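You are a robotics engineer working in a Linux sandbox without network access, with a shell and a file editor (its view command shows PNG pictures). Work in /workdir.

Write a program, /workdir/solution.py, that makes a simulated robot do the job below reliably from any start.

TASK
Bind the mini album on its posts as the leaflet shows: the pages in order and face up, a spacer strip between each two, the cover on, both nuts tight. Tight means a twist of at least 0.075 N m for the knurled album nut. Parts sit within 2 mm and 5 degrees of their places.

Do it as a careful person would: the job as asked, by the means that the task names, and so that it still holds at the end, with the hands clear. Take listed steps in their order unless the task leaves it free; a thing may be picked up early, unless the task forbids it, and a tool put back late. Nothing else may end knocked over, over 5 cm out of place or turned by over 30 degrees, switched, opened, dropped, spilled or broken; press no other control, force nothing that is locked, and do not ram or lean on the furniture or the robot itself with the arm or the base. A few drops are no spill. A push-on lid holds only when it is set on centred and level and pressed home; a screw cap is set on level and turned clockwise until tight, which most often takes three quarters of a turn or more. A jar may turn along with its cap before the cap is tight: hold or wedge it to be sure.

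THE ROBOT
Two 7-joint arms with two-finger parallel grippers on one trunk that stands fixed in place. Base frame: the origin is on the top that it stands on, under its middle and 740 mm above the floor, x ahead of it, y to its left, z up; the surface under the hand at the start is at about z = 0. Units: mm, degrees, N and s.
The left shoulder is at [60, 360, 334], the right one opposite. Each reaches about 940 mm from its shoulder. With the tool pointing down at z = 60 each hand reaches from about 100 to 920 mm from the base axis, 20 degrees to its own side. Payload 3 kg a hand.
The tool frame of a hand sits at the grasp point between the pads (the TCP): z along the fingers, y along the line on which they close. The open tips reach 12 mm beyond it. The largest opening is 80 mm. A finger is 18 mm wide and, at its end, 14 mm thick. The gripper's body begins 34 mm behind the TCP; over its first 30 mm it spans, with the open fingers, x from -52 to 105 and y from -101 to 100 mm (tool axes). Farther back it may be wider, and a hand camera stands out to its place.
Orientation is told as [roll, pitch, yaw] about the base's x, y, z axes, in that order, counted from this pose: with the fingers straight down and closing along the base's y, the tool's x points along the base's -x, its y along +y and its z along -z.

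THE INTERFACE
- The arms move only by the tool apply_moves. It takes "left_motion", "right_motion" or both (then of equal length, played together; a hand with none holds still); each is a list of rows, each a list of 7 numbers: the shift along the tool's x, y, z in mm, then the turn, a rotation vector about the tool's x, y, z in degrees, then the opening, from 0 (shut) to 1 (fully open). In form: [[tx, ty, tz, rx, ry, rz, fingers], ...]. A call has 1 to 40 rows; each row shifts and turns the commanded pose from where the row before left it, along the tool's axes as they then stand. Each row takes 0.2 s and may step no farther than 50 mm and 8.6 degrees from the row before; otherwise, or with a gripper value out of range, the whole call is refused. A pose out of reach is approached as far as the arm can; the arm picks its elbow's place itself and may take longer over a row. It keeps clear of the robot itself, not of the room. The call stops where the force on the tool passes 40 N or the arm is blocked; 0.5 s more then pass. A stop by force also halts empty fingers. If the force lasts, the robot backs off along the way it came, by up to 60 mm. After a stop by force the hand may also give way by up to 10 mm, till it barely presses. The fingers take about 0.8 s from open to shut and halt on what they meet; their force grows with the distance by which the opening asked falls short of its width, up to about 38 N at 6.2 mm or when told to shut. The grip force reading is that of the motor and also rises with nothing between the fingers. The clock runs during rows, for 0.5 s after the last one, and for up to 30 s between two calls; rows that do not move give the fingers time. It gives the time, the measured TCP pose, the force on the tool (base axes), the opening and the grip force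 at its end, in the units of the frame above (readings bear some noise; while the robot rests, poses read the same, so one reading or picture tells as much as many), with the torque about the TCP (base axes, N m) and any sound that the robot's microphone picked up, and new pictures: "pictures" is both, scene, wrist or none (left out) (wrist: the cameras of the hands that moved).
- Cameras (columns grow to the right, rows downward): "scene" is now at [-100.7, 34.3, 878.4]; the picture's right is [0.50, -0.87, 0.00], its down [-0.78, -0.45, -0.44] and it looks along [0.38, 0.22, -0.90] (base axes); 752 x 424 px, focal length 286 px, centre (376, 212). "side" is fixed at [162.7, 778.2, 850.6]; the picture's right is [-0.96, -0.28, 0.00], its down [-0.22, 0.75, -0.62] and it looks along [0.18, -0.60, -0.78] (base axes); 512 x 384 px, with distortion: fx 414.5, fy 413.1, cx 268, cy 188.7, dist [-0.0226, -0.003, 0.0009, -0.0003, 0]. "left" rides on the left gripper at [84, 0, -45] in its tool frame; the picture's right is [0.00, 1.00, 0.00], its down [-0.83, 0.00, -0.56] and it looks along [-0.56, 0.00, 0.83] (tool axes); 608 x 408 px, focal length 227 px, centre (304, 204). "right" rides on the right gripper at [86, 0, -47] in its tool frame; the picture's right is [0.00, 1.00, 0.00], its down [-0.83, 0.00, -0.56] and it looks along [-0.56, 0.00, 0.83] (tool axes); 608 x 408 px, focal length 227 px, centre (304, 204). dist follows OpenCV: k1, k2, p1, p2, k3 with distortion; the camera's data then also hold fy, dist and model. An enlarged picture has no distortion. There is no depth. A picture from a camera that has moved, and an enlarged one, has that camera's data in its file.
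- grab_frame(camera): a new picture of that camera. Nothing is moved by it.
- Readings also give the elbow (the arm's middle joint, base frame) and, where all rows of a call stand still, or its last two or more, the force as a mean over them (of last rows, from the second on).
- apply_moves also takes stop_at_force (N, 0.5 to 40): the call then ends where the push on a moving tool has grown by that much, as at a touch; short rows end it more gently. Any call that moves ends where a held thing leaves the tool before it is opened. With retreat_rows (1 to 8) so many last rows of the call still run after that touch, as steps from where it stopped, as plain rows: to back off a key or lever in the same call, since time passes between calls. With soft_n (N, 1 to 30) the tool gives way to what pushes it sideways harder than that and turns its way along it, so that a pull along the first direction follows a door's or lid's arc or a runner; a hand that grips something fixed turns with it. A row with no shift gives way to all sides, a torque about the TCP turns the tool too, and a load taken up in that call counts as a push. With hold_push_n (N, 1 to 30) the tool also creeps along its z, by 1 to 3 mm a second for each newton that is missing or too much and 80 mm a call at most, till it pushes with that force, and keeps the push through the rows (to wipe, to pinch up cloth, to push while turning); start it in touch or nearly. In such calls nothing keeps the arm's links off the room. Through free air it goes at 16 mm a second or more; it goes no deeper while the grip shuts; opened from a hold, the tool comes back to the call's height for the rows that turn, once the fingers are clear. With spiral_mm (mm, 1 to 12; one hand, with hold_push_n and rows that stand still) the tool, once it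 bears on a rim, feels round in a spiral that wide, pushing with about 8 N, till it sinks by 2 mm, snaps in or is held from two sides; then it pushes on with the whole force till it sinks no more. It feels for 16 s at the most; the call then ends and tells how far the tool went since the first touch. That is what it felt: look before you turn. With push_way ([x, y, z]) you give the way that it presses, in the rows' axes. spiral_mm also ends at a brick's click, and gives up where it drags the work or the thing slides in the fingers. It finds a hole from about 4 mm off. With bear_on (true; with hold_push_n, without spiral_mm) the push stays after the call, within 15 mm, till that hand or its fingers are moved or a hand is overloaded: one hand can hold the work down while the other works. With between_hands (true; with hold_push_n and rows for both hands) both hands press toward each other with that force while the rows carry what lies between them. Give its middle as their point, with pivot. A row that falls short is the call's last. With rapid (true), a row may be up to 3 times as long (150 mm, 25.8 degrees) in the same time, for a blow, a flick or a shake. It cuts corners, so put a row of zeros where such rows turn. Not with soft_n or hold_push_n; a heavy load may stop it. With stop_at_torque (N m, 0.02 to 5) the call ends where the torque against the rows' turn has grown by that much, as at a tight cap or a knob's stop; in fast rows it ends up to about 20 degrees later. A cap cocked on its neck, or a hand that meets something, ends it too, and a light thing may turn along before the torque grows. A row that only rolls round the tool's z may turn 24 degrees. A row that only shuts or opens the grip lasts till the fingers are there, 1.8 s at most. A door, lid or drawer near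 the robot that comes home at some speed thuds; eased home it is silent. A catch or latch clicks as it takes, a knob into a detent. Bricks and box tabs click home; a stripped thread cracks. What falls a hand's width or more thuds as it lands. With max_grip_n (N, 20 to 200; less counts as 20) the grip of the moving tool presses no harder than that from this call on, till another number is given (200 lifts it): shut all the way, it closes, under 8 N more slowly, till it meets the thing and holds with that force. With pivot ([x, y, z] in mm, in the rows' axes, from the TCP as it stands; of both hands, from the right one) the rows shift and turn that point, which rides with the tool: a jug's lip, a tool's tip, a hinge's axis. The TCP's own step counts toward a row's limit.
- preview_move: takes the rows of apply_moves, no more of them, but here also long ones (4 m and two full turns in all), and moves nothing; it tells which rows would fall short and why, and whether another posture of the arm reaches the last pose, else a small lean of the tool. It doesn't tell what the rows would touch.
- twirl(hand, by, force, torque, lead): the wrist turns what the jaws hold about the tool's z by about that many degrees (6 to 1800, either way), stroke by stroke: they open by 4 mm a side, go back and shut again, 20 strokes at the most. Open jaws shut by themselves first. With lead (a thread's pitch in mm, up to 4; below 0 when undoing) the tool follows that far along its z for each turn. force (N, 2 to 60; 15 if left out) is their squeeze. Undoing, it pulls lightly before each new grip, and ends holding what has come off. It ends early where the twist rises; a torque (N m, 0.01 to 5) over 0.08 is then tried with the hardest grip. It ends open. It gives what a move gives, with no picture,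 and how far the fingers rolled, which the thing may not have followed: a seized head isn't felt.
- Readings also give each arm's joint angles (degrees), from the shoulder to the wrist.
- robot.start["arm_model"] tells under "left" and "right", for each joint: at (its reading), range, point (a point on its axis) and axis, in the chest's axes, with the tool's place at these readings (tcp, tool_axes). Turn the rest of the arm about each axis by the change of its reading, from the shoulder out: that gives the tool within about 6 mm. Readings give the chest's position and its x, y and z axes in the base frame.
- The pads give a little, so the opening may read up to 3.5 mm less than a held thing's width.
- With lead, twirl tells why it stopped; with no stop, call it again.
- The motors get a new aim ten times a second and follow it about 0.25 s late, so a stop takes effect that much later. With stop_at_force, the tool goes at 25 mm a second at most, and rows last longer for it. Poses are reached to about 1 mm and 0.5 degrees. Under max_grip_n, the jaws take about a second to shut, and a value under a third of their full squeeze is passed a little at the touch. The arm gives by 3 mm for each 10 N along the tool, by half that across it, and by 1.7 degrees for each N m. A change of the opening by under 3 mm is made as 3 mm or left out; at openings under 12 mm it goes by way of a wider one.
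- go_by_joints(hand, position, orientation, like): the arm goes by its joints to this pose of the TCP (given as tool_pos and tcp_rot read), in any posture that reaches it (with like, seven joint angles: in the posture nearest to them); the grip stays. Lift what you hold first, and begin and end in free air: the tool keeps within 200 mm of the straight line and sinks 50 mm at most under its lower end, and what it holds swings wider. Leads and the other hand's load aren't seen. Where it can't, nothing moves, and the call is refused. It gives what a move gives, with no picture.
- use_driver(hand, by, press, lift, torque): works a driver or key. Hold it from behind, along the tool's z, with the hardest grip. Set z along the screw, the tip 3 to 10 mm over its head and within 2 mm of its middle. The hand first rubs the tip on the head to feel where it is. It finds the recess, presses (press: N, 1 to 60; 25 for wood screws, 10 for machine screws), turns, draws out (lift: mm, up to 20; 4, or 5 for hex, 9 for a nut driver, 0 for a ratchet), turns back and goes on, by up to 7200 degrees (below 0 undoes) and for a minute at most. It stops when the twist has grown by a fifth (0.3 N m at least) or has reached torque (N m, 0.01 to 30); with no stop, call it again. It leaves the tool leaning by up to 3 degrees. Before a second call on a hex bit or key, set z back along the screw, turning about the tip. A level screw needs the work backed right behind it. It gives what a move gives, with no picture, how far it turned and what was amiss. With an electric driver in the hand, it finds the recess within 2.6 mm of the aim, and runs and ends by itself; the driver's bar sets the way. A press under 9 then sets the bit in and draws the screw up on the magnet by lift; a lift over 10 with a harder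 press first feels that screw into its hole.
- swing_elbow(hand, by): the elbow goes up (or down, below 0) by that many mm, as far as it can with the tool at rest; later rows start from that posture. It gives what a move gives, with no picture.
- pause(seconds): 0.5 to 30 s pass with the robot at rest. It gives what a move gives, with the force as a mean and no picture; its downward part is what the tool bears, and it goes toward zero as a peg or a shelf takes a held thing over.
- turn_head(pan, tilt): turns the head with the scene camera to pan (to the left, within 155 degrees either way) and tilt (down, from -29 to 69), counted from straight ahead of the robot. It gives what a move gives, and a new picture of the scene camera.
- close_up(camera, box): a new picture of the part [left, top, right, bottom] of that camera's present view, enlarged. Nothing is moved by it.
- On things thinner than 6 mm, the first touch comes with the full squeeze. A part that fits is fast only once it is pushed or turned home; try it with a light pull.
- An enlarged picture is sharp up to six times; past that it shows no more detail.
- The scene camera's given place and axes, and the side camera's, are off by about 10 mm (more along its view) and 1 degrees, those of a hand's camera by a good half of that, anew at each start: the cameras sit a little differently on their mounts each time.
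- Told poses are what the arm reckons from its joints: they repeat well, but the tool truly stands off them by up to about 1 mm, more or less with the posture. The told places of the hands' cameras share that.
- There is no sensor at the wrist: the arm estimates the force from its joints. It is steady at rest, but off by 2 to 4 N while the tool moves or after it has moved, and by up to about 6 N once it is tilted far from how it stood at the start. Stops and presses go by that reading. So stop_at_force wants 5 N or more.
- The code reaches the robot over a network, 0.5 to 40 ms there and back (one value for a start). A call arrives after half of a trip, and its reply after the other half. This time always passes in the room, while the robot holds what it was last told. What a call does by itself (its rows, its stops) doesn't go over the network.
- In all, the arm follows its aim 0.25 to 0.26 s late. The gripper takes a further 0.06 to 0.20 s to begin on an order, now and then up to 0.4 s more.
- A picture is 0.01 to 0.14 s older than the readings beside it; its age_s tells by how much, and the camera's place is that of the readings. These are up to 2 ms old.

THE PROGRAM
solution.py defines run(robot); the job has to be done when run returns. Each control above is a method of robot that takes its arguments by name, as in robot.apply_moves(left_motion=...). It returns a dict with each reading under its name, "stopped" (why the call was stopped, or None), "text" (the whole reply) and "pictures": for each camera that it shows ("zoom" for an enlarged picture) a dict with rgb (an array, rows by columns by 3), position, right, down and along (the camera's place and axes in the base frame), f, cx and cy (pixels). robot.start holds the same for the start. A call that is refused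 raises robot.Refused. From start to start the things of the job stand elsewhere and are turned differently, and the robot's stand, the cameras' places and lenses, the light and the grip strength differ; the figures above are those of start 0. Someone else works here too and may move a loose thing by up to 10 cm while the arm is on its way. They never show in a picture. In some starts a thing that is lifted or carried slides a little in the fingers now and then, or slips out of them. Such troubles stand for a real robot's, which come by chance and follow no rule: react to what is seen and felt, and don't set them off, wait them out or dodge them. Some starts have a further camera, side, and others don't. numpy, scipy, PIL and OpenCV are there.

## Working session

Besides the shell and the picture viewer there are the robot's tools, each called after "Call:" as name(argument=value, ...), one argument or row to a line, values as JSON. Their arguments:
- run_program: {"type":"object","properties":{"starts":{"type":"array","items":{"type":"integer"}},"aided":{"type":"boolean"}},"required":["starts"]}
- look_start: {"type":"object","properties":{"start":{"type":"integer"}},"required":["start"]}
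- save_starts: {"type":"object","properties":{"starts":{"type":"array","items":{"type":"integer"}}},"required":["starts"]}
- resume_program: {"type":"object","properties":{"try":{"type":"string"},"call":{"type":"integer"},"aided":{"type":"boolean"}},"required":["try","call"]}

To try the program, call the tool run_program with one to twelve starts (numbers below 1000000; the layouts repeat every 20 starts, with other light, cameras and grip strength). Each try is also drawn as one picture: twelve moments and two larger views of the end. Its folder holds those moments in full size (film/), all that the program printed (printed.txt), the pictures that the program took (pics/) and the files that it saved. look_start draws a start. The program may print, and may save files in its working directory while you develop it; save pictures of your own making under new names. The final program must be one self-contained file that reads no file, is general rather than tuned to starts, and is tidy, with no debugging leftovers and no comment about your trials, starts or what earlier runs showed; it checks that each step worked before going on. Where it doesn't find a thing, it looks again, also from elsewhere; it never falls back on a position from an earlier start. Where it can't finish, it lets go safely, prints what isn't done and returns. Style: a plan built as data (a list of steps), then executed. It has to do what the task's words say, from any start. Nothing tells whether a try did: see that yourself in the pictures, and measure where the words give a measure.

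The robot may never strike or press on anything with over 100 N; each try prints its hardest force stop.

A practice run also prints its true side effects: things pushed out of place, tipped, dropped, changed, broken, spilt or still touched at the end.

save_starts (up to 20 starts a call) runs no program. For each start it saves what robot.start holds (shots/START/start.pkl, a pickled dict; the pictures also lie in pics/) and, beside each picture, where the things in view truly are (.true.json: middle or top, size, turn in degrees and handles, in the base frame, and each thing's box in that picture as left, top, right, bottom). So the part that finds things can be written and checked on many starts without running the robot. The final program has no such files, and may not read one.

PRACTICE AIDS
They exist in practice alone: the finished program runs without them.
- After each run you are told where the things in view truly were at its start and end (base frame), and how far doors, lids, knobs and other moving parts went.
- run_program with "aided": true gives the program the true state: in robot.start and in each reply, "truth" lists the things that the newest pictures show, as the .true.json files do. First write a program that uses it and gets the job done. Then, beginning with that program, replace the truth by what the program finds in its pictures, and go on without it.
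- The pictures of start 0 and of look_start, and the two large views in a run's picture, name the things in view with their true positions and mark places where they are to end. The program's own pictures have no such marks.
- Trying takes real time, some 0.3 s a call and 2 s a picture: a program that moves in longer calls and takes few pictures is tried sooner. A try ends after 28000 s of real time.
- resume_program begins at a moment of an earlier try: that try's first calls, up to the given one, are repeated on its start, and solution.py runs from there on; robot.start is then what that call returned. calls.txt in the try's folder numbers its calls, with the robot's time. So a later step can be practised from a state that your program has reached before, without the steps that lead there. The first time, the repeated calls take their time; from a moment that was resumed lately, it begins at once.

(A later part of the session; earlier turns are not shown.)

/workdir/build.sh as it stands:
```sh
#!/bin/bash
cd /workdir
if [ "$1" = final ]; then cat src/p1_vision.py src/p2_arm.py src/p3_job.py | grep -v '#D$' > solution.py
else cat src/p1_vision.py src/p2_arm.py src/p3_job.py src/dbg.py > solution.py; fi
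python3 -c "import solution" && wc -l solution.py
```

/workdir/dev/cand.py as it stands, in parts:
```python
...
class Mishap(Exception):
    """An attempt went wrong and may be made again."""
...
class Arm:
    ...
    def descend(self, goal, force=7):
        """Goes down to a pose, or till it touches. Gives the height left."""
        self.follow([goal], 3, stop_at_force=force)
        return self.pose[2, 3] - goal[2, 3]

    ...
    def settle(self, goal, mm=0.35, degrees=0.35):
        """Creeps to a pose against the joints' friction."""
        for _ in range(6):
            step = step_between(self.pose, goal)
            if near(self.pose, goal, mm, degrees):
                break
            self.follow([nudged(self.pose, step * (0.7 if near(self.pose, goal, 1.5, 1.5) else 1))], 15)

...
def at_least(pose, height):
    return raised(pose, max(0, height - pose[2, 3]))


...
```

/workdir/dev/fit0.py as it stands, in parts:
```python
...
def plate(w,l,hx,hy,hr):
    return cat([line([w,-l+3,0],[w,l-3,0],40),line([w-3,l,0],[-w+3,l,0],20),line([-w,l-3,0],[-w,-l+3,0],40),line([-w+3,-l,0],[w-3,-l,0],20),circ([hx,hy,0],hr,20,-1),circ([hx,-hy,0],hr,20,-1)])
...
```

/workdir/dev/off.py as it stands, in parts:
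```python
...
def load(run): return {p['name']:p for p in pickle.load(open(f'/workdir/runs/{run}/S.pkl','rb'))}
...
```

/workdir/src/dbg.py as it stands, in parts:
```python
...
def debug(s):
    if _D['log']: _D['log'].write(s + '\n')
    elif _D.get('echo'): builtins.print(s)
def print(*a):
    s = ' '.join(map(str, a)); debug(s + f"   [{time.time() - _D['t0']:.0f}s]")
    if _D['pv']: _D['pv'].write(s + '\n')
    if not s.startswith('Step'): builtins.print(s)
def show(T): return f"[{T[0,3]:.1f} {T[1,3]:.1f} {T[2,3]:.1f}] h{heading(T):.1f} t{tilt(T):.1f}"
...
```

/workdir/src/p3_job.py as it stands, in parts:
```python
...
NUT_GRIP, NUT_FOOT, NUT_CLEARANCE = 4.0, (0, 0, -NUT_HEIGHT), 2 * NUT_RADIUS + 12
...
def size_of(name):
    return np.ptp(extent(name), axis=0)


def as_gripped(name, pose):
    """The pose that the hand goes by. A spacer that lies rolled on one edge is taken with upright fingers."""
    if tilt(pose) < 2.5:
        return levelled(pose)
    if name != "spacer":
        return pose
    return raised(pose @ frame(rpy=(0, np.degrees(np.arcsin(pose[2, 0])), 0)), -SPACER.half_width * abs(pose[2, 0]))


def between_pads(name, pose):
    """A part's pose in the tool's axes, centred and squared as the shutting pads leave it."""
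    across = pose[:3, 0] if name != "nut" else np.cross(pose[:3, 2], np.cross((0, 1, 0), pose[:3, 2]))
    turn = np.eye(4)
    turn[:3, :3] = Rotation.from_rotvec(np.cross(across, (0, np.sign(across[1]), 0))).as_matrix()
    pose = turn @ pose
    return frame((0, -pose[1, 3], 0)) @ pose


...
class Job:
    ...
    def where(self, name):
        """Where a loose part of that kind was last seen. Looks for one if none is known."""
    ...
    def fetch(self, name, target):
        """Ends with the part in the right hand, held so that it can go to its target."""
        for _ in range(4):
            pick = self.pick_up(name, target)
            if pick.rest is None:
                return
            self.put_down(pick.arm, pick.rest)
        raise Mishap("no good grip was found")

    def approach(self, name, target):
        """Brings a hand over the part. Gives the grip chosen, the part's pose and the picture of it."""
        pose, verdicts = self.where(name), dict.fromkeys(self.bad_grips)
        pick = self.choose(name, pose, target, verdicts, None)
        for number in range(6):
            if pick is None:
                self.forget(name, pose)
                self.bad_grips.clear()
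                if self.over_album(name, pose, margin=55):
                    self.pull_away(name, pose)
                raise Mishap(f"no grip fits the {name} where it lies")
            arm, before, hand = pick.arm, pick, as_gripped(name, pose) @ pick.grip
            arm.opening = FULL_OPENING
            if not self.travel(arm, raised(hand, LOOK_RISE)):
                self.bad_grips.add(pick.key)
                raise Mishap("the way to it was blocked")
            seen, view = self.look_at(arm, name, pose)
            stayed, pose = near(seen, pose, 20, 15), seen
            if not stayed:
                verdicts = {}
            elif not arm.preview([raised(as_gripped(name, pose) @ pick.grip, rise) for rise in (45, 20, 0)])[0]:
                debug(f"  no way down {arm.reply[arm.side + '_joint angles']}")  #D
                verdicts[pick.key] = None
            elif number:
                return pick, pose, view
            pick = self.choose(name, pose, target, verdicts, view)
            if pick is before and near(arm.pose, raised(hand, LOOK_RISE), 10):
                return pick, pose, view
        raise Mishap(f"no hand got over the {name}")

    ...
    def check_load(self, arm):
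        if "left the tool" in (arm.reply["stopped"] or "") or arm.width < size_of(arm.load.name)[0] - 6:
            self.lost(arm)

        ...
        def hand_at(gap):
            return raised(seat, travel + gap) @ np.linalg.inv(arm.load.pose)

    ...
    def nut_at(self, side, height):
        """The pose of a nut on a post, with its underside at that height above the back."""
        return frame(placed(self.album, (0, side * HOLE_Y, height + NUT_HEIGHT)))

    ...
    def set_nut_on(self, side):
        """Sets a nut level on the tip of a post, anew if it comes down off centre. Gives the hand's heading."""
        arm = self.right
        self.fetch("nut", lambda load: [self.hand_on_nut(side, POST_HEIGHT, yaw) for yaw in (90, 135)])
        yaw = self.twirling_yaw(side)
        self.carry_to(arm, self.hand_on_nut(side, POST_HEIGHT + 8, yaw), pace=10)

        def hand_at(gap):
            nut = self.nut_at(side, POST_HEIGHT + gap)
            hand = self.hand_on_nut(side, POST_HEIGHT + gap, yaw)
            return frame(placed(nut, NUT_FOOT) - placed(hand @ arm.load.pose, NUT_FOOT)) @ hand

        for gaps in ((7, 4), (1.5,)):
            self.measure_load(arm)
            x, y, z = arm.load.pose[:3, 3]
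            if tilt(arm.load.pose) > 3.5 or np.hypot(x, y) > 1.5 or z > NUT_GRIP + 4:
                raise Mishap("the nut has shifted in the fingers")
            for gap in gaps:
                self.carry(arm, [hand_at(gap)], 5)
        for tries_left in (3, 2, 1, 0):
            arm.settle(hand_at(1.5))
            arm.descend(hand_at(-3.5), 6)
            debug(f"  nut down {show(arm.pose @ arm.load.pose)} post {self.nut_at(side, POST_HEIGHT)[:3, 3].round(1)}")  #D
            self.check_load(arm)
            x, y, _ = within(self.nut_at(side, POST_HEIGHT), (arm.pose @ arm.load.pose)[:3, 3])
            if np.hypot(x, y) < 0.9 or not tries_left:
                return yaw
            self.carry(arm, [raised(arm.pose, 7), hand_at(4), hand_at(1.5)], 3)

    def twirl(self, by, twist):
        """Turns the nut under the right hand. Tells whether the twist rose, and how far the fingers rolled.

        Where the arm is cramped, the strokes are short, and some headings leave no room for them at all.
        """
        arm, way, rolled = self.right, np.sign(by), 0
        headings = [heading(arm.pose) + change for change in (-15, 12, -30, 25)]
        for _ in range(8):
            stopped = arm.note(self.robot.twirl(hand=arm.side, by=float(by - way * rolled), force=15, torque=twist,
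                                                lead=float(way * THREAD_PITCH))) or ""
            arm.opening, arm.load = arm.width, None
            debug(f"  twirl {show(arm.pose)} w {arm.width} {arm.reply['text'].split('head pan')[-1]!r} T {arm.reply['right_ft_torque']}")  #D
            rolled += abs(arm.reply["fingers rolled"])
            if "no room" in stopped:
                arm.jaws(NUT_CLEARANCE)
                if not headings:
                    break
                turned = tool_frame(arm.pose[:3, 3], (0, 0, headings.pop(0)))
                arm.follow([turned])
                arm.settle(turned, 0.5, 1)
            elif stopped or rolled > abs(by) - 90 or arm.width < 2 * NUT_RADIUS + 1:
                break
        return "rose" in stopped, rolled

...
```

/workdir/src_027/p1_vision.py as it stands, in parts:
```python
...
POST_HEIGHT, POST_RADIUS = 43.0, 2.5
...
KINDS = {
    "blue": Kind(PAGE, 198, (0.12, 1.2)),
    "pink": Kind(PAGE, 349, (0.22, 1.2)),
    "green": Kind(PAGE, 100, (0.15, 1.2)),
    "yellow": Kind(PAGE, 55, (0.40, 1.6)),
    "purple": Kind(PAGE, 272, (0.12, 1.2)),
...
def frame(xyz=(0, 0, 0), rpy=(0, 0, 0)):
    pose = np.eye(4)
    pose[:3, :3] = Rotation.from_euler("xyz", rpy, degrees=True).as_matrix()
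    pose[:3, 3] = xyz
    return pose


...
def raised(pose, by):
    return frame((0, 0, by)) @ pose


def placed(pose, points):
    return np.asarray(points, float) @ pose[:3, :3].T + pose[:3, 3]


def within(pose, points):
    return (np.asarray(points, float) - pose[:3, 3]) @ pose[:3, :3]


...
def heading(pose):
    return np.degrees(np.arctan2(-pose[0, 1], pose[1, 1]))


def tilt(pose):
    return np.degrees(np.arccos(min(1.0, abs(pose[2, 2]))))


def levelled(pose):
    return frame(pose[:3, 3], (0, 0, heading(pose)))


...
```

```bash
cd /workdir; head -5 runs/048_start20010/calls.txt; grep -n "twirl" runs/048_start20010/calls.txt | head; grep "engaged\|lowered" runs/048_start20010/log.txt | sed 's/.*F /F /' | tr '\n' ' '; echo; grep "engaged\|lowered" runs/048_start40004/log.txt | sed 's/.*F /F /' | tr '\n' ' '; ls dev
```

```text
1 2.5 s apply_moves
2 4.3 s apply_moves
3 6.7 s go_by_joints
4 6.7 s preview_move
5 9.7 s apply_moves
698:698 767.4 s twirl
702:702 819.7 s twirl
706:706 870.8 s twirl
714:714 916.4 s twirl
880:880 1074.2 s twirl
F [-1.1, 1.6, 1.0] F [-0.3, 1.3, 1.2] F [-1.3, 1.4, 0.6] F [-0.1, 2.3, 0.2] F [0.0, 1.4, 0.2] F [0.3, 0.4, -0.7] F [-1.3, 0.9, 0.5] F [0.8, 0.4, -0.3] F [-0.7, 1.3, 0.1] F [-0.4, 1.8, 0.0] F [-0.2, 1.1, 1.3] F [-1.4, 1.1, 0.2] F [-1.5, -0.1, 1.3] F [0.0, 0.0, -0.2] F [-1.7, 1.5, 1.9] F [-1.3, 0.3, 1.3] F [-0.9, -0.7, 3.0] F [-1.1, 0.2, 0.6] F [0.9, 0.0, 6.5] F [-0.1, 1.5, -0.8] F [-1.7, 1.6, 0.8] F [0.1, 0.9, 0.6] F [-0.7, 1.1, 0.9] F [1.1, 1.8, -0.1] F [-0.3, 1.9, -0.4] F [-0.6, 1.5, -1.2] F [-0.7, 2.2, -0.3] F [0.2, 1.8, 1.6] 
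F [0.7, -0.9, -1.2] F [1.0, -1.3, 0.4] F [0.1, -0.7, 1.7] F [0.1, -0.8, 1.3] F [0.1, -0.2, 0.0] F [0.3, -0.5, 0.7] F [0.7, 0.0, -0.6] F [-0.7, -0.1, 3.2] F [0.2, 0.0, 0.2] F [-0.3, -0.9, -0.1] F [1.2, -0.2, 0.5] F [-0.2, -0.7, -0.3] F [0.1, -0.8, 3.2] F [0.7, -1.1, -0.2] F [0.2, -1.0, 1.5] F [1.0, -0.4, 0.2] F [-0.4, -2.3, 4.0] F [0.7, -0.2, 0.9] F [-0.8, 0.1, 1.7] F [0.5, -0.8, 0.7] F [-0.4, -0.3, 0.7] F [-0.4, -0.2, 5.4] F [0.2, -0.6, -0.9] F [0.3, -0.4, 1.8] a.jpg
a.png
b.png
c.png
cand.py
cases.py
col.py
dbg_before_046.py
e1.py
e2.py
e23.py
e24.py
e25.py
e3.py
ed.py
exp2.py
exp3.py
exp4.py
exp5.py
exp_024.py
exp_025.py
exp_028.py
exp_030.py
exp_post.py
final_019.py
final_023.py
final_027.py
fit0.py
fitnut.py
geo.py
layouts.py
lg
lib0.py
lib1.py
m0.png
m1.png
mont.py
nutgrid.py
off.py
off2.py
pm.py
pm_20010.png
pm_26016.png
t1.py
t106.py
t121.py
t121b.py
t122.py
t123.py
t128.py
t130.py
t131.py
t132.py
t133.py
t2.py
t3.py
t4.py
t5.py
t6.py
t7.py
t8.py
ttop.pkl
ttop.py
ttop2.py
```

```bash
cd /workdir; grep -n twirl runs/048_start40006/calls.txt | head -8 | tr '\n' ';'; echo; n=$(grep -n twirl runs/048_start40006/calls.txt | sed -n 6p | cut -d: -f1); sed -n $((n-22)),$((n))p runs/048_start40006/calls.txt | tr '\n' ';'; echo
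grep -h "nut down" runs/0[0-4]*/log.txt | python3 -c "
import sys,re,numpy as np
d=[]
for l in sys.stdin:
    m=re.findall(r'\[([^\]]*)\]',l)
    if len(m)<2: continue
    a,b=[np.array(x.split(),float) for x in m[:2]]
    if len(a)==3 and len(b)==3: d.append(a-b)
d=np.array(d); print(len(d)); print('dz',np.sort(d[:,2]).round(1)); print('dxy',np.percentile(np.hypot(d[:,0],d[:,1]),[50,75,90,95,100]).round(2))"
cat > solution.py <<'E'
def run(robot):
    r = robot.grab_frame(camera='right')
    print(r['right_tool_pos'], r['right_force'])
    for t in r['truth']:
        if any(k in t['name'] for k in ('nut', 'cover', 'back', 'blue')): print(t['name'], t.get('centre'), t.get('tilt'), t.get('yaw'))
E
```

```text
799:799 882.6 s twirl;803:803 933.7 s twirl;810:810 986.8 s twirl;815:815 1024.3 s twirl;819:819 1039.1 s twirl;947:947 1228.9 s twirl;948:948 1231.6 s twirl;951:951 1269.8 s twirl;
925 1150.4 s apply_moves;926 1151.5 s pause;927 1151.5 s close_up;928 1153.6 s apply_moves;929 1154.3 s apply_moves;930 1155.3 s pause;931 1155.3 s close_up;932 1156.2 s apply_moves;933 1156.9 s apply_moves;934 1157.6 s apply_moves;935 1158.3 s apply_moves;936 1159.0 s apply_moves;937 1159.8 s apply_moves;938 1160.9 s apply_moves;939 1162.5 s apply_moves;940 1163.2 s apply_moves;941 1163.9 s apply_moves;942 1164.6 s apply_moves;943 1165.4 s apply_moves;944 1166.1 s apply_moves;945 1166.8 s apply_moves;946 1167.8 s apply_moves;947 1228.9 s twirl;
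94
dz [-4.  -3.1 -3.1 -3.1 -3.  -2.9 -2.9 -2.9 -2.8 -2.7 -2.7 -2.6 -2.6 -2.6
 -2.5 -2.5 -2.5 -2.5 -2.5 -2.4 -2.4 -2.4 -2.4 -2.4 -2.4 -2.4 -2.4 -2.3
 -2.3 -2.3 -2.3 -2.3 -2.3 -2.3 -2.3 -2.3 -2.3 -2.3 -2.3 -2.2 -2.2 -2.2
 -2.2 -2.2 -2.2 -2.2 -2.2 -2.2 -2.2 -2.2 -2.2 -2.2 -2.2 -2.2 -2.1 -2.1
 -2.1 -2.1 -2.1 -2.1 -2.1 -2.1 -2.1 -2.1 -2.1 -2.1 -2.1 -2.1 -2.1 -2.1
 -2.  -2.  -2.  -2.  -2.  -1.9 -1.9 -1.9 -1.9 -1.9 -1.9 -1.9 -1.9 -1.8
 -1.8 -1.8 -1.8 -1.7 -1.7 -1.7 -1.6 -1.5  1.2  2.6]
dxy [0.41 0.56 0.72 0.83 1.06]
```

Call:
resume_program(
  try="048_start40006",
  call=946,
  aided=true,
)

```text
start 40006: the program crashed; ended at 1168 s after 1 calls; force stops 0; side effects: album nut is still touched; picture: runs/049_start40006/film.png
truly, at the start (base frame, mm): blue album page middle [290.0, 80.0, 18.0], turned -90.0 degrees; spacer strip middle [285.0, 565.0, 16.0], turned 0.0 degrees; pink album page middle [205.0, 460.0, 18.0], turned -90.0 degrees; spacer strip middle [285.0, -25.0, 16.0], turned 0.0 degrees; green album page middle [375.0, 460.0, 18.0], turned -90.0 degrees; spacer strip middle [285.0, 615.0, 16.0], turned 0.0 degrees; yellow album page middle [205.0, 80.0, 18.0], turned -90.0 degrees; spacer strip middle [285.0, -75.0, 16.0], turned 0.0 degrees; purple album page middle [290.0, 460.0, 16.0], turned -90.0 degrees; rose-print album cover middle [375.0, 80.0, 16.0], turned -90.0 degrees; knurled album nut middle [330.0, 310.0, 12.0], turned -90.0 degrees; knurled album nut middle [330.0, 230.0, 12.0], turned -90.0 degrees; mini album leaflet middle [564.0, 252.0, 133.0], turned -92.0 degrees; keepsake lid middle [540.0, -350.0, 19.0], turned -90.0 degrees; grey craft board middle [300.0, 270.0, 7.0], turned -90.0 degrees;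 album back with posts middle [230.0, 270.0, 30.0], turned -90.0 degrees
truly, at the end (base frame, mm): blue album page middle [228.0, 271.0, 19.0], turned -89.0 degrees; spacer strip middle [247.0, 272.0, 20.0], turned 90.0 degrees; pink album page middle [228.0, 272.0, 26.0], turned -90.0 degrees; spacer strip middle [247.0, 271.0, 34.0], turned 90.0 degrees; green album page middle [228.0, 272.0, 33.0], turned -90.0 degrees; spacer strip middle [247.0, 271.0, 41.0], turned 90.0 degrees; yellow album page middle [228.0, 271.0, 40.0], turned -90.0 degrees; spacer strip middle [247.0, 272.0, 27.0], turned 90.0 degrees; purple album page middle [228.0, 271.0, 45.0], turned -90.0 degrees; rose-print album cover middle [229.0, 271.0, 49.0], turned -90.0 degrees; knurled album nut middle [247.0, 311.0, 62.0], turned -113.0 degrees; knurled album nut middle [247.0, 231.0, 57.0], turned -135.0 degrees; album back with posts middle [229.0, 271.0, 34.0], turned -90.0 degrees; grey craft board middle [300.0, 271.0, 7.0], turned -90.0 degrees; mini album leaflet middle [564.0, 252.0, 133.0], turned -92.0 degrees; napkin middle [499.0, 885.0, 25.0], its own corners [[530.0, 977.0, 2.0], [477.0, 919.0, 10.0], [518.0, 768.0, 0.0], [569.0, 794.0, 48.0]], 18% lying open
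Traceback (most recent call last):
  File "solution.py", line 3, in run
    print(r['right_tool_pos'], r['right_force'])
          ~^^^^^^^^^^^^^^^^^^
KeyError: 'right_tool_pos'
```

```bash
cd /workdir; L=runs/048_start40001/log.txt; n=$(grep -n "Step 15" $L | cut -d: -f1); tail -n +$n $L | grep -v "    view\|by joints" | cut -c1-200 | head -60
```

```text
Step 15: put on page 5   [907s]
  t 643 452
  choice ('right', True, (0, 0, 90)) [59.8, 28.7, 3.3, 117.5, -3.3, 33.8, -24.9]
  look purple [338.2 359.8 17.2] h0.2 t0.2
  choice ('right', True, (0, 0, 90)) [66.9, 60.0, 3.4, 59.8, -3.2, 60.3, -20.0]
  close purple [338.5 359.9 16.5] h0.3 t0.4 s 0.94
    drawn d039
  grip overlap 5.4 width 53.0 hand [338.6 359.8 23.2] h90.2 t0.1
    stopped right [299.9 320.2 72.5] h90.2 t0.6 w 0.0: stopped in row 4 (right hand): the held thing left the tool; the commanded pose is now the measured one
  LOST purple at [299.9 320.3 65.8] h0.2 t0.6 t 656.8
    drawn d040
  fell to [323.3 346.8 17.8] h0.2 t1.3
  top purple s 0.58 off [ 0.32 -0.67 -2.18] tilt 0.7
    drawn d041
  Trying again: the purple slipped out of the fingers   [936s]
  choice ('right', True, (0, 0, 90)) [32.4, 33.5, 30.7, 116.1, -27.7, 37.6, -8.9]
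  look purple [323.3 346.7 16.9] h0.4 t0.0
  choice ('right', True, (0, 0, 90)) [51.4, 58.4, 27.3, 70.1, -27.6, 57.8, -8.2]
  close purple [323.3 346.8 16.9] h0.4 t0.1 s 0.99
    drawn d042
  grip overlap 4.4 width 53.0 hand [323.4 347.6 24.4] h90.3 t0.4
    stopped right [264.6 285.8 73.0] h90.2 t0.2 w 0.0: stopped in row 6 (right hand): the held thing left the tool; the commanded pose is now the measured one
  LOST purple at [264.6 285.0 65.5] h0.2 t0.4 t 687.4
    drawn d043
  fell to [286.9 306.7 15.4] h0.7 t11.3
  top purple s 0.61 off [ 0.5  -0.81 -2.55] tilt 4.5
    drawn d044
  Trying again: the purple slipped out of the fingers   [966s]
  choice ('right', True, (0, 0, 90)) [18.6, 40.3, 45.5, 114.8, -42.2, 43.0, -0.1]
  look purple [286.9 306.9 14.6] h0.7 t12.0
  choice ('right', True, (0, -15, 90)) [35.5, 59.5, 45.5, 82.1, -33.3, 58.8, -5.7]
  look purple [286.8 307.1 14.7] h0.7 t12.0
  close purple [286.8 307.1 14.4] h0.7 t12.0 s 0.85
    drawn d045
    stopped right [288.8 292.2 28.1] h90.6 t12.0 w 68.0: stopped in row 5 (right hand): the force on the tool changed by as much as was asked; the commanded pose now l
  grip overlap -1.8 width 68.0 hand [288.8 292.2 28.1] h90.6 t12.0
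  Trying again: the fingers did not get hold of the purple   [987s]
  choice ('right', True, (0, 0, 90)) [32.3, 57.4, 46.8, 86.9, -33.2, 57.1, -5.7]
  look purple [286.9 307.0 14.5] h0.8 t12.2
  choice ('left', False, (0, -15, 90)) [-43.8, -28.5, 0.0, 152.1, -0.1, 56.6, 1.2]
  look purple [287.6 308.5 14.9] h0.6 t11.9
  close purple [287.5 308.7 14.7] h0.6 t12.1 s 0.80
    drawn d046
    stopped left [289.1 293.6 28.2] h90.6 t12.2 w 68.0: stopped in row 4 (left hand): the force on the tool changed by as much as was asked; the commanded pose now li
  grip overlap -1.5 width 68.0 hand [289.1 293.6 28.2] h90.6 t12.2
  Trying again: the fingers did not get hold of the purple   [1013s]
  choice ('right', True, (0, 0, 90)) [51.1, 9.6, 2.3, 114.1, -0.7, 56.5, 8.8]
  look purple [286.8 306.7 14.5] h0.7 t12.1
  choice ('left', False, (0, -15, -90)) [-44.0, -28.7, 0.0, 152.4, 0.1, 56.1, 1.0]
  look purple [287.7 308.7 14.9] h0.5 t12.2
  close purple [287.7 308.4 14.6] h0.5 t11.5 s 0.88
    drawn d047
    stopped left [289.3 293.2 28.0] h-89.2 t11.5 w 68.0: stopped in row 4 (left hand): the force on the tool changed by as much as was asked; the commanded pose now li
  grip overlap -1.4 width 68.0 hand [289.3 293.2 28.0] h-89.2 t11.5
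  Trying again: the fingers did not get hold of the purple   [1053s]
  choice ('left', False, (0, 0, 90)) [-44.1, -28.7, 0.1, 152.3, 0.0, 56.1, 0.8]
  look purple [287.5 308.5 14.9] h0.6 t11.8
  choice ('right', True, (0, -28, 90)) [52.1, 9.4, 1.4, 114.6, -0.4, 55.8, 8.6]
  look purple [287.1 306.8 14.5] h0.7 t11.9
  close purple [286.9 306.7 14.8] h0.8 t12.4 s 0.82
```

```bash
cd /workdir; cp dev/final_027.py solution.py; ls runs/048_start40001 | head -3; python3 - <<'E'
import cv2,glob,numpy as np
f=[glob.glob(f'runs/048_start40001/d{n:03d}*')[0] for n in (44,45)]
ims=[cv2.imread(x) for x in f]; w=max(i.shape[1] for i in ims)
g=cv2.imread(glob.glob('runs/048_start40001/d043*')[0])
cv2.imwrite('dev/a.png',np.vstack([ims[1],np.hstack([g,np.zeros_like(g)])[:,:ims[1].shape[1]]]))
E
L=runs/048_start40001/log.txt; n=$(grep -n "Step 15" $L | cut -d: -f1); tail -n +$n $L | grep "choice\|grip overlap" | cut -c1-75 | tail -38
```

```text
calls.txt
ck03.pkl
ck04.pkl
  choice ('right', True, (0, 0, 90)) [51.4, 58.4, 27.3, 70.1, -27.6, 57.8, 
  grip overlap 4.4 width 53.0 hand [323.4 347.6 24.4] h90.3 t0.4
  choice ('right', True, (0, 0, 90)) [18.6, 40.3, 45.5, 114.8, -42.2, 43.0,
  choice ('right', True, (0, -15, 90)) [35.5, 59.5, 45.5, 82.1, -33.3, 58.8
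  grip overlap -1.8 width 68.0 hand [288.8 292.2 28.1] h90.6 t12.0
  choice ('right', True, (0, 0, 90)) [32.3, 57.4, 46.8, 86.9, -33.2, 57.1, 
  choice ('left', False, (0, -15, 90)) [-43.8, -28.5, 0.0, 152.1, -0.1, 56.
  grip overlap -1.5 width 68.0 hand [289.1 293.6 28.2] h90.6 t12.2
  choice ('right', True, (0, 0, 90)) [51.1, 9.6, 2.3, 114.1, -0.7, 56.5, 8.
  choice ('left', False, (0, -15, -90)) [-44.0, -28.7, 0.0, 152.4, 0.1, 56.
  grip overlap -1.4 width 68.0 hand [289.3 293.2 28.0] h-89.2 t11.5
  choice ('left', False, (0, 0, 90)) [-44.1, -28.7, 0.1, 152.3, 0.0, 56.1, 
  choice ('right', True, (0, -28, 90)) [52.1, 9.4, 1.4, 114.6, -0.4, 55.8, 
  grip overlap -1.5 width 68.0 hand [288.6 278.4 28.3] h90.8 t12.1
  choice ('right', True, (0, 0, 90)) [57.0, 43.7, 13.1, 91.3, 3.1, 51.2, -2
  choice ('left', False, (0, -28, 90)) [-43.8, -28.6, 0.0, 152.3, 0.2, 56.4
  grip overlap -1.5 width 68.0 hand [289.4 280.3 28.2] h90.4 t12.0
  choice ('right', True, (0, 0, 90)) [50.9, 9.5, 2.5, 114.4, -0.4, 56.2, 8.
  choice ('left', False, (0, -28, -90)) [-44.0, -28.5, 0.1, 152.1, 0.1, 56.
  grip overlap -1.0 width 68.0 hand [289.1 280.1 27.8] h-89.4 t11.5
  choice ('left', False, (0, 0, 90)) [-43.8, -28.6, -0.2, 152.2, 0.0, 56.3,
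  choice ('right', True, (0, 28, 90)) [56.1, 9.5, -2.8, 114.4, 0.7, 56.3, 8
  grip overlap -2.2 width 68.0 hand [289.3 335.8 28.3] h90.7 t12.4
  choice ('right', True, (0, 0, 90)) [60.3, 53.5, 13.0, 73.4, 1.1, 58.8, -2
  choice ('right', True, (0, 0, 90)) [58.4, 49.1, 13.3, 82.6, 1.4, 54.0, -2
  grip overlap -1.2 width 68.0 hand [288.8 306.9 27.5] h90.6 t11.4
  choice ('right', True, (0, 15, 90)) [58.0, 48.1, 13.8, 83.6, 0.8, 53.8, -
  choice ('left', False, (-10, -15, -90)) [-43.9, -28.5, -0.1, 152.1, 0.1, 
  grip overlap -2.9 width 68.0 hand [289.1 293.3 29.6] h-89.5 t15.4
  choice ('left', False, (0, 0, 90)) [-43.9, -28.5, 0.0, 152.1, -0.1, 56.5,
  choice ('right', True, (0, 15, 90)) [54.9, 9.5, -1.5, 114.3, 0.3, 56.3, 8
  grip overlap -9.9 width 67.8 hand [288.6 321.5 36.3] h90.5 t12.4
  choice ('left', False, (0, 0, 90)) [-44.0, -28.6, -0.1, 152.3, 0.2, 56.3,
  choice ('left', False, (0, -50, 90)) [-43.8, -28.6, -0.2, 152.2, -0.1, 56
  grip overlap -1.8 width 68.0 hand [290.2 258.3 28.3] h90.7 t12.1
  choice ('left', False, (0, 0, 90)) [-44.0, -28.5, 0.1, 152.1, 0.0, 56.5, 
  choice ('left', False, (15, -15, 90)) [-44.0, -28.7, 0.0, 152.3, 0.2, 56.
  grip overlap -3.6 width 68.0 hand [289.6 293.8 29.7] h90.7 t19.0
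```

View /workdir/dev/a.png

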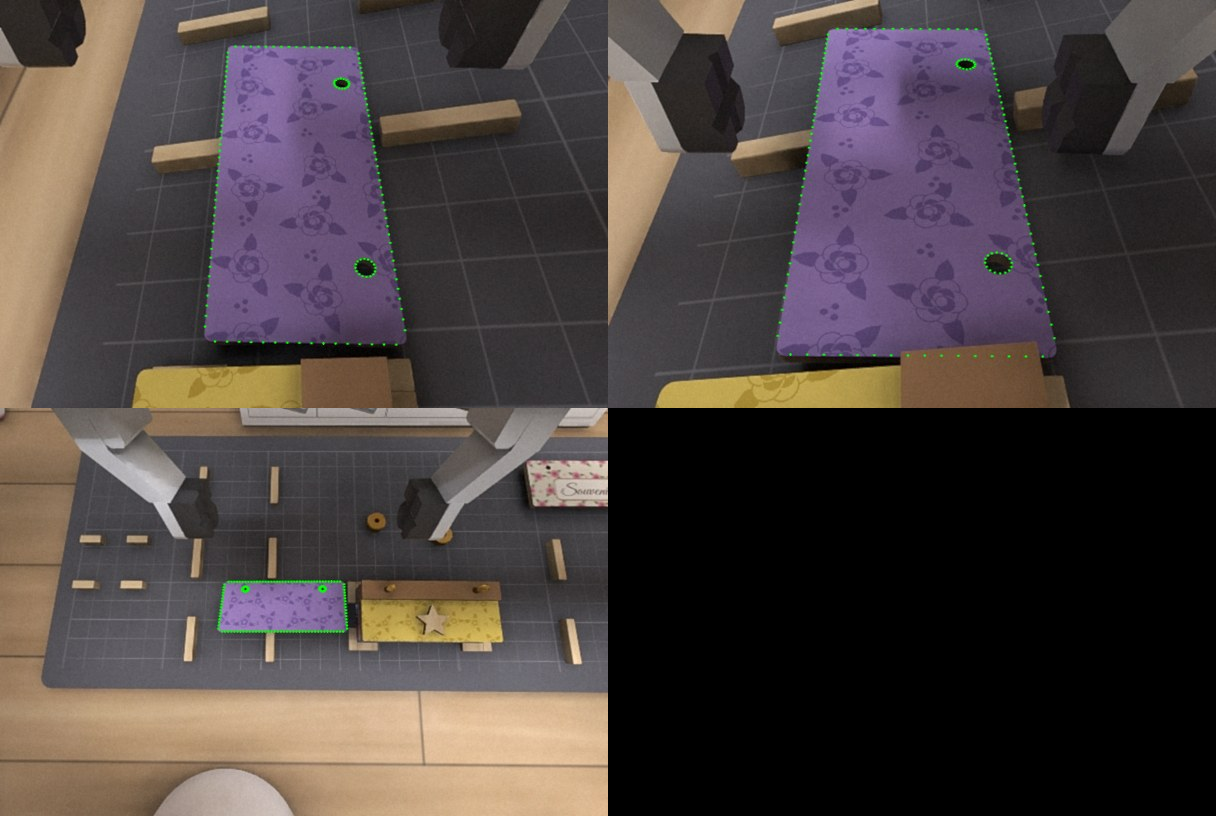

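```bash
cd /workdir; grep -l RESUME dev/*.py | head; L=runs/048_start40002/log.txt; n=$(grep -n "INJECT" $L | cut -d: -f1); tail -n +$n $L | grep -v "    view\|by joints" | cut -c1-170 | head -42; for s in 26016 40004 40008 40009 40013 40018 40006; do echo $s; grep "  pull" runs/048_start$s/log.txt | cut -c1-120; done; grep -n -B3 -A3 "stops so far: 1\|passed its limit" runs/048_start40008/log.txt | head -12 | cut -c1-200
```

```text
dev/dbg_before_046.py
  INJECT move nut 28 -68 [327.5 102.3 58.6] h90.2 t0.3   [1616s]
  choice ('right', True, 135) [43.1, 23.1, 15.6, 130.2, -12.6, 27.9, -21.0]
  Trying again: the nut is not where it was   [1628s]
  seen nut: [327.5 102.0 17.2] h0.0 t0.2
    stopped right [331.1 103.2 30.9] h179.8 t0.1 w 0.0: stopped in row 17 (right hand): the force on the tool changed by as much as was asked; the commanded pose now 
  pull nut from [327.5 102.0 17.2] h0.0 t0.2 hand [331.1 103.2 30.9] h179.8 t0.1 right
  pulled hand [373.7 103.0 19.0] h179.8 t0.1 F [-4.3, -2.0, 4.4]
    drawn d056
  fell to ?
  Trying again: no grip fits the nut where it lies   [1680s]
  seen nut: [337.1 103.7 29.4] h-0.0 t0.4
  choice ('right', True, 135) [57.5, 16.8, -8.5, 99.9, 21.3, 81.1, 42.2]
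  look nut [271.1 258.1 21.7] h-0.0 t0.5
  choice ('right', True, -90) [52.9, 21.8, 6.0, 129.2, -4.4, 29.2, -72.5]
  Trying again: the nut is not where it was   [1695s]
  seen nut: [337.2 102.0 10.4] h-0.0 t0.3
  Trying again: no grip fits the nut where it lies   [1710s]
  seen nut: [337.5 103.8 5.5] h-0.0 t0.3
  Trying again: no grip fits the nut where it lies   [1724s]
  seen nut: [336.9 102.7 10.6] h-0.0 t0.2
  Trying again: no grip fits the nut where it lies   [1738s]
  seen nut: [336.8 101.8 8.1] h0.0 t0.2
  Trying again: no grip fits the nut where it lies   [1752s]
  seen nut: [337.2 103.5 17.3] h-0.0 t0.3
    stopped right [341.7 103.7 39.1] h-179.9 t0.1 w 0.0: stopped in row 14 (right hand): the force on the tool changed by as much as was asked; the commanded pose now 
  pull nut from [337.2 103.5 17.3] h-0.0 t0.3 hand [341.7 103.7 39.1] h-179.9 t0.1 right
  pulled hand [385.4 103.7 19.1] h-179.8 t0.1 F [-5.2, -0.7, 6.5]
    drawn d057
  fell to [351.8 104.5 15.0] h-0.0 t0.0
  Trying again: no grip fits the nut where it lies   [1806s]
  Trying again: no grip fits the nut where it lies   [1815s]
  seen nut: [352.6 103.8 13.6] h-0.0 t0.4
  Trying again: no grip fits the nut where it lies   [1829s]
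  seen nut: [352.1 103.7 12.7] h-0.0 t0.4
  Trying again: no grip fits the nut where it lies   [1843s]
  seen nut: [352.4 104.3 9.5] h-0.0 t0.4
  Trying again: no grip fits the nut where it lies   [1857s]
  seen nut: [352.3 103.8 10.2] h0.0 t0.2
  Trying again: no grip fits the nut where it lies   [1871s]
  seen nut: [352.0 104.5 13.7] h-0.0 t0.4
  Trying again: no grip fits the nut where it lies   [1885s]
Stopped: it went wrong too often   [1885s]
26016
  pull nut from [323.8 161.2 19.4] h0.0 t0.8 hand [327.0 160.6 30.4] h179.8 t0.2 right
  pulled hand [369.6 160.6 30.4] h179.9 t0.1 F [-3.7, 1.1, 4.2]
40004
  pull nut from [339.3 172.4 18.8] h-0.0 t1.0 hand [341.4 171.8 30.0] h-179.9 t0.4 right
  pulled hand [384.6 171.9 29.8] h-179.9 t0.4 F [-1.6, -0.9, 5.0]
40008
  pull nut from [332.5 232.2 19.4] h-0.0 t0.6 hand [334.8 233.9 30.1] h180.0 t0.3 right
  pulled hand [378.1 234.0 30.2] h180.0 t0.4 F [-4.3, 0.8, 6.0]
40009
  pull nut from [325.2 104.2 18.3] h0.0 t0.1 hand [328.6 104.7 30.8] h179.8 t0.0 right
  pulled hand [372.2 103.7 29.7] h179.8 t0.0 F [-1.0, 1.3, 2.0]
  pull nut from [346.1 108.1 17.2] h-0.0 t0.0 hand [349.1 107.5 30.6] h179.7 t0.1 right
  pulled hand [392.6 107.1 30.6] h179.6 t0.2 F [-1.0, 2.4, 6.0]
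40013
  pull nut from [347.4 126.0 19.3] h0.0 t0.7 hand [351.2 126.2 30.5] h-179.7 t0.4 right
  pulled hand [395.1 126.9 30.3] h-179.7 t0.4 F [0.0, -0.4, 4.4]
40018
  pull nut from [279.5 180.2 17.5] h-0.0 t0.4 hand [283.8 180.4 29.7] h179.9 t0.0 right
  pulled hand [327.8 180.6 29.7] h179.9 t0.2 F [-4.8, -1.6, 4.8]
40006
  pull nut from [277.9 203.4 18.4] h-0.0 t0.0 hand [281.2 204.9 30.5] h-179.9 t0.2 right
  pulled hand [323.9 205.5 30.5] h-179.9 t0.2 F [-1.8, -0.4, 6.0]
399-    view 107 left [341.6 81.7 48.9] h90.0 t0.1 f928
400-  held purple s 0.95 change [ 0.83  0.04 -1.09 -0.06  0.18 -0.1 ] at [342.6 81.5 42.6] h-0.1 t0.1
401-    drawn d042
402:    stopped left [339.1 81.3 22.9] h90.0 t0.1 w 53.2: stopped in row 7 (left hand): the force on the tool passed its limit at 40 N (the readings are from after the 
403-    by joints left [329.7 620.0 300.2] h44.8 t0.1 [-43.8, -28.6, -0.1, 152.2, 0.0, 56.3, 0.8] None
404-    by joints right [409.7 110.4 280.4] h44.9 t0.3 [54.3, 9.6, -1.0, 114.1, 0.1, 56.6, 8.3] None
405-  choice ('right', True, (0, 0, 90)) [54.3, 9.6, -1.0, 114.1, 0.1, 56.6, 8.3]
--
477-    drawn d053
478-    stopped right [298.9 230.2 68.6] h89.8 t0.0 w 17.8: stopped in row 2 (right hand): the force on the tool changed by as much as was asked; the commanded pose now l
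479-  nut down [299.4 231.0 64.6] h-45.6 t0.5 post [299.5 231.5  66.8]
480:  twirl [299.1 230.3 67.5] h90.0 t0.0 w 29.0 ', tilt: [27.2, 61.8]\nstops so far: 1, the hardest at 40 N\nfingers rolled: 360.0\nstrokes: 4' T [0.06, -0.1, 0.02]
```

```bash
cd /workdir; python3 - <<'E'
import cv2,glob,numpy as np
ims=[cv2.imread(glob.glob(f'runs/048_start40002/d{n:03d}*')[0]) for n in (56,57)]
cv2.imwrite('dev/a.png',np.hstack([cv2.resize(i[80:330,150:460],None,fx=2,fy=2,interpolation=cv2.INTER_CUBIC) for i in ims]))
E
sed -n '/^class Board/,/^def leaflet_order/p' src/p1_vision.py | head -190
```

```text
class Board:
    """The craft board's extent, from a picture that shows most of it."""

    def __init__(self, view, height=0.0):
        top = TopView(view, height)
        dark = ((top.tones[0] < 1.5) & (top.tones[2] < 0.17) & top.seen).astype(np.uint8)
        dark = cv2.morphologyEx(dark, cv2.MORPH_OPEN, np.ones((4, 4)))
        count, labels, stats, _ = cv2.connectedComponentsWithStats(dark)
        self.found = count > 1 and stats[1:, cv2.CC_STAT_AREA].max() * CELL ** 2 > 60000
        if self.found:
            mat = labels == 1 + stats[1:, cv2.CC_STAT_AREA].argmax()
            rows, columns = np.flatnonzero(mat.sum(1) > 80), np.flatnonzero(mat.sum(0) > 15)
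            self.low = np.array([top.xs[rows[0]], top.ys[columns[0]]])
            self.high = np.array([top.xs[rows[-1]], top.ys[columns[-1]]])
            self.middle = (self.low + self.high) / 2
            self.height = height

    @property
    def points(self):
        return grid(*(np.arange(low + 8, high - 8, 6) for low, high in zip(self.low, self.high)), self.height)
```

View /workdir/dev/a.png

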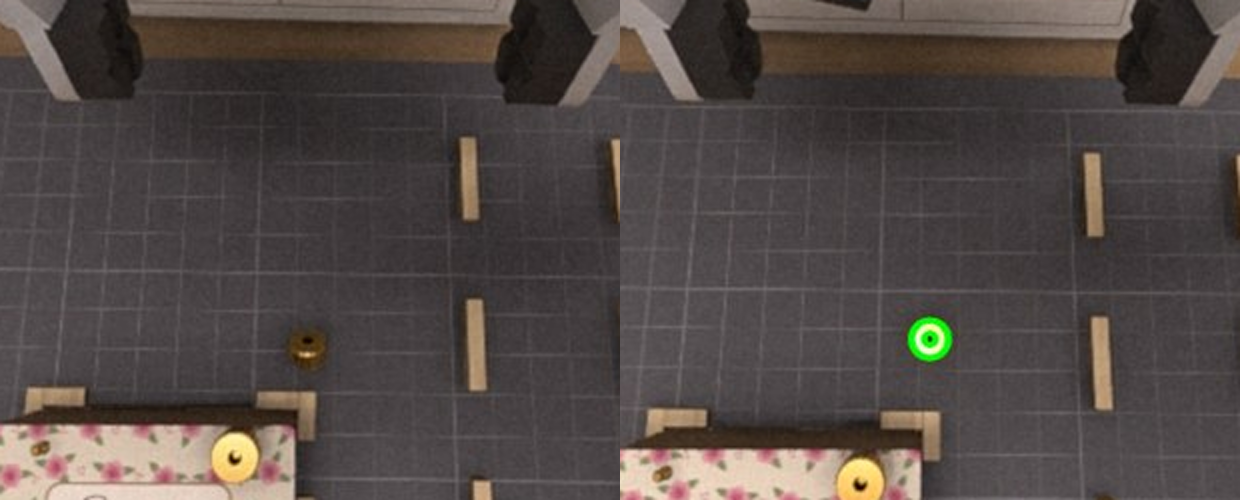

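```bash
cd /workdir; python3 - <<'E'
p='src/p3_job.py'; s=open(p).read()
old=s[s.index('def as_gripped'):s.index('def between_pads')]
new='''def as_gripped(name, pose):
    """The pose that the hand goes by. A part that lies rolled on one edge is taken with upright fingers."""
    roll = np.degrees(np.arcsin(pose[2, 0]))
    if tilt(pose) < 2.5:
        return levelled(pose)
    if name == "nut" or (abs(roll) > 20 and name != "spacer"):
        return pose
    return raised(pose @ frame(rpy=(0, roll, 0)), -KINDS[name].plate.half_width * abs(pose[2, 0]))


'''
s=s.replace(old,new)
s=s.replace('''        pose, verdicts = self.where(name), dict.fromkeys(self.bad_grips)
''','''        pose, verdicts = at_least(self.where(name), self.floor + size_of(name)[2]), dict.fromkeys(self.bad_grips)
''')
old=s[s.index('        for tries_left in (3, 2, 1, 0):'):s.index('    def twirl(self, by, twist):')]
new='''        for _ in range(4):
            arm.settle(hand_at(1.5))
            arm.descend(hand_at(-3.5), 6)
            debug(f"  nut down {show(arm.pose @ arm.load.pose)} post {self.nut_at(side, POST_HEIGHT)[:3, 3].round(1)}")  #D
            self.check_load(arm)
            if within(self.album, placed(arm.pose @ arm.load.pose, NUT_FOOT))[2] < POST_HEIGHT - 0.8:
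                return yaw
        raise Mishap("the nut does not slip over its post")

'''
s=s.replace(old,new)
s=s.replace('"""Sets a nut level on the tip of a post, anew if it comes down off centre. Gives the hand\'s heading."""','"""Sets a nut level over the tip of a post, anew if it stands on it. Gives the hand\'s heading."""')
open(p,'w').write(s)
E
grep -n "anew if" src/p3_job.py; sed -n '/^def fit/,/^def best_fit/p' src/p1_vision.py | head -70; grep -n "RESUME" -r dev/*.py dev/*.sh 2>/dev/null | head -3; python3 - <<'E'
import pickle
d=pickle.load(open('/workdir/runs/048_start40001/ck15.pkl','rb')); print(d['time'], d['known']['purple'][0][:3,3])
E
awk '$2>686 && $2<700' runs/048_start40001/calls.txt | tr '\n' ';'
```

```text
823:        """Sets a nut level over the tip of a post, anew if it stands on it. Gives the hand's heading."""
def fit(views, outline, pose, slack, reaches):
    """Moves a pose, by about slack at most, till its outline lies on the pictures' edges."""
    stiffness, moved = 1 / np.square(np.array(slack, float)), np.zeros(6)
    for reach in reaches:
        targets = []
        for view in views:
            matches = []
            for edge in visible_edges(view, outline, pose):
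                if len(edge) >= 5:
                    straight = np.allclose(edge[0, 3:], edge[1, 3:])
                    if straight or np.ptp(edge[:, :3], axis=0).max() > 2.5 * reach:
                        matches.append((edge[:, :3], *view.find_edge(edge, reach, straight and reach > 1.4)))
            if matches:
                points, found, normal, contrast, span = (np.concatenate(column) for column in zip(*matches))
                trust = ramp(contrast, 0.6 * EDGE_CONTRAST, 2 * EDGE_CONTRAST)
                targets.append((view, within(pose, points), found, normal, span, trust))
        for tolerance in (0.6, 0.3, 0.2, 0.12):
            matrix, pull = np.diag(stiffness), stiffness * moved
            for view, local, found, normal, span, trust in targets:
                miss, growth = view.misses(placed(pose, local), found, normal)
                growth = growth @ pose[:3, :3]
                jacobian = np.c_[growth, np.radians(np.cross(local, growth))]
                weight = 0.25 * trust / ((tolerance * span) ** 2 + miss ** 2)
                matrix, pull = matrix + (jacobian.T * weight) @ jacobian, pull + jacobian.T @ (weight * miss)
            step = -np.linalg.solve(matrix, pull)
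            pose, moved = nudged(pose, step), moved + step
    return Fit(pose, support(views, outline, pose))


def best_fit(views, outlines, poses, slack, reaches, enough=0.85):
dev/dbg_before_046.py:14:    if robot.start['time'] > 5 and not RESUME:
dev/dbg_before_046.py:49:RESUME = None
dev/dbg_before_046.py:52:    if RESUME:
642.9 [339.42715011 365.57157822  24.89482558]
689 687.4 s apply_moves;690 688.9 s apply_moves;691 689.7 s apply_moves;692 689.8 s preview_move;693 693.7 s apply_moves;694 694.7 s pause;695 694.7 s grab_frame;696 698.4 s preview_move;
```

```bash
cd /workdir; cat > dev/res.py <<'E'
"""usage: res.py RUN CK [NAME=value ...] : debug build that resumes from a checkpoint"""
import sys, base64, subprocess, re
subprocess.run(['./build.sh'], cwd='/workdir')
s = open('/workdir/solution.py').read()
if sys.argv[1] != '-':
    n = int(sys.argv[2]); b = base64.b64encode(open(f'/workdir/runs/{sys.argv[1]}/ck{n:02d}.pkl', 'rb').read()).decode()
    s = s.replace('RESUME = None', f'RESUME = (0, {n - 1}, "{b}")')
s += '\n' + '\n'.join(sys.argv[3:]) + '\n'
open('/workdir/solution.py', 'w').write(s)
E
python3 dev/res.py 048_start40001 15 QUICK=True INJECT=False
```

```text
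1861 solution.py
```

Call:
resume_program(
  try="048_start40001",
  call=693,
)

```text
start 40001: the program crashed; ended at 782 s after 159 calls; force stops 0; side effects: none; picture: runs/050_start40001/film.png
truly, at the start (base frame, mm): blue album page middle [340.0, -20.0, 18.0], turned -90.0 degrees; spacer strip middle [335.0, 465.0, 16.0], turned 0.0 degrees; pink album page middle [255.0, 360.0, 18.0], turned -90.0 degrees; spacer strip middle [335.0, -125.0, 16.0], turned 0.0 degrees; green album page middle [425.0, 360.0, 18.0], turned -90.0 degrees; spacer strip middle [335.0, 515.0, 16.0], turned 0.0 degrees; yellow album page middle [255.0, -20.0, 18.0], turned -90.0 degrees; spacer strip middle [335.0, -175.0, 16.0], turned 0.0 degrees; purple album page middle [340.0, 360.0, 16.0], turned -90.0 degrees; rose-print album cover middle [425.0, -20.0, 16.0], turned -90.0 degrees; knurled album nut middle [380.0, 210.0, 12.0], turned -90.0 degrees; knurled album nut middle [365.0, 141.0, 12.0], turned 16.0 degrees; mini album leaflet middle [607.0, 152.0, 133.0], turned -90.0 degrees; grey craft board middle [350.0, 170.0, 7.0], turned -90.0 degrees; album back with posts middle [280.0, 170.0, 30.0], turned -90.0 degrees; keepsake lid middle [590.0, -450.0, 19.0], turned -90.0 degrees
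truly, at the end (base frame, mm): blue album page middle [280.0, 171.0, 15.0], turned -90.0 degrees; spacer strip middle [299.0, 171.0, 16.0], turned 90.0 degrees; pink album page middle [281.0, 171.0, 22.0], turned -90.0 degrees; spacer strip middle [299.0, 171.0, 30.0], turned 90.0 degrees; green album page middle [280.0, 171.0, 29.0], turned -90.0 degrees; spacer strip middle [299.0, 171.0, 23.0], turned 90.0 degrees; yellow album page middle [280.0, 171.0, 36.0], turned -90.0 degrees; spacer strip middle [299.0, 171.0, 37.0], turned 90.0 degrees; purple album page middle [280.0, 170.0, 41.0], turned -90.0 degrees; rose-print album cover middle [425.0, -20.0, 16.0], turned -90.0 degrees; knurled album nut middle [380.0, 210.0, 12.0], turned -90.0 degrees; knurled album nut middle [365.0, 141.0, 12.0], turned 16.0 degrees; grey craft board middle [350.0, 170.0, 7.0], turned -90.0 degrees; album back with posts middle [281.0, 171.0, 30.0], turned -90.0 degrees; mini album leaflet middle [607.0, 152.0, 133.0], turned -90.0 degrees; napkin middle [549.0, 785.0, 25.0], its own corners [[579.0, 877.0, 2.0], [527.0, 819.0, 10.0], [568.0, 668.0, 0.0], [619.0, 694.0, 48.0]], 18% lying open
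Traceback (most recent call last):
  File "solution.py", line 1736, in run
    step.action(job, *step.arguments)
    ~~~~~~~~~~~^^^^^^^^^^^^^^^^^^^^^^
  File "solution.py", line 1459, in bind_page
    self.bind(self.order[number])
    ~~~~~~~~~^^^^^^^^^^^^^^^^^^^^
  File "solution.py", line 1455, in bind
    self.persist(lambda: self.try_to_bind(name))
    ~~~~~~~~~~~~^^^^^^^^^^^^^^^^^^^^^^^^^^^^^^^^
  File "solution.py", line 1417, in persist
    return attempt()
  File "solution.py", line 1455, in <lambda>
    self.persist(lambda: self.try_to_bind(name))
                         ~~~~~~~~~~~~~~~~^^^^^^
  File "solution.py", line 1475, in try_to_bind
    self.check_seated(name)
    ~~~~~~~~~~~~~~~~~^^^^^^
  File "solution.py", line 1543, in check_seated
    top = self.top_part(name)
  File "solution.py", line 1531, in top_part
    grey = board_grey(self.overview, self.board)
  File "solution.py", line 441, in board_grey
    colours = view.colours(points)[view.shows(points)]
              ^^^^^^^^^^^^
AttributeError: 'NoneType' object has no attribute 'colours'
```

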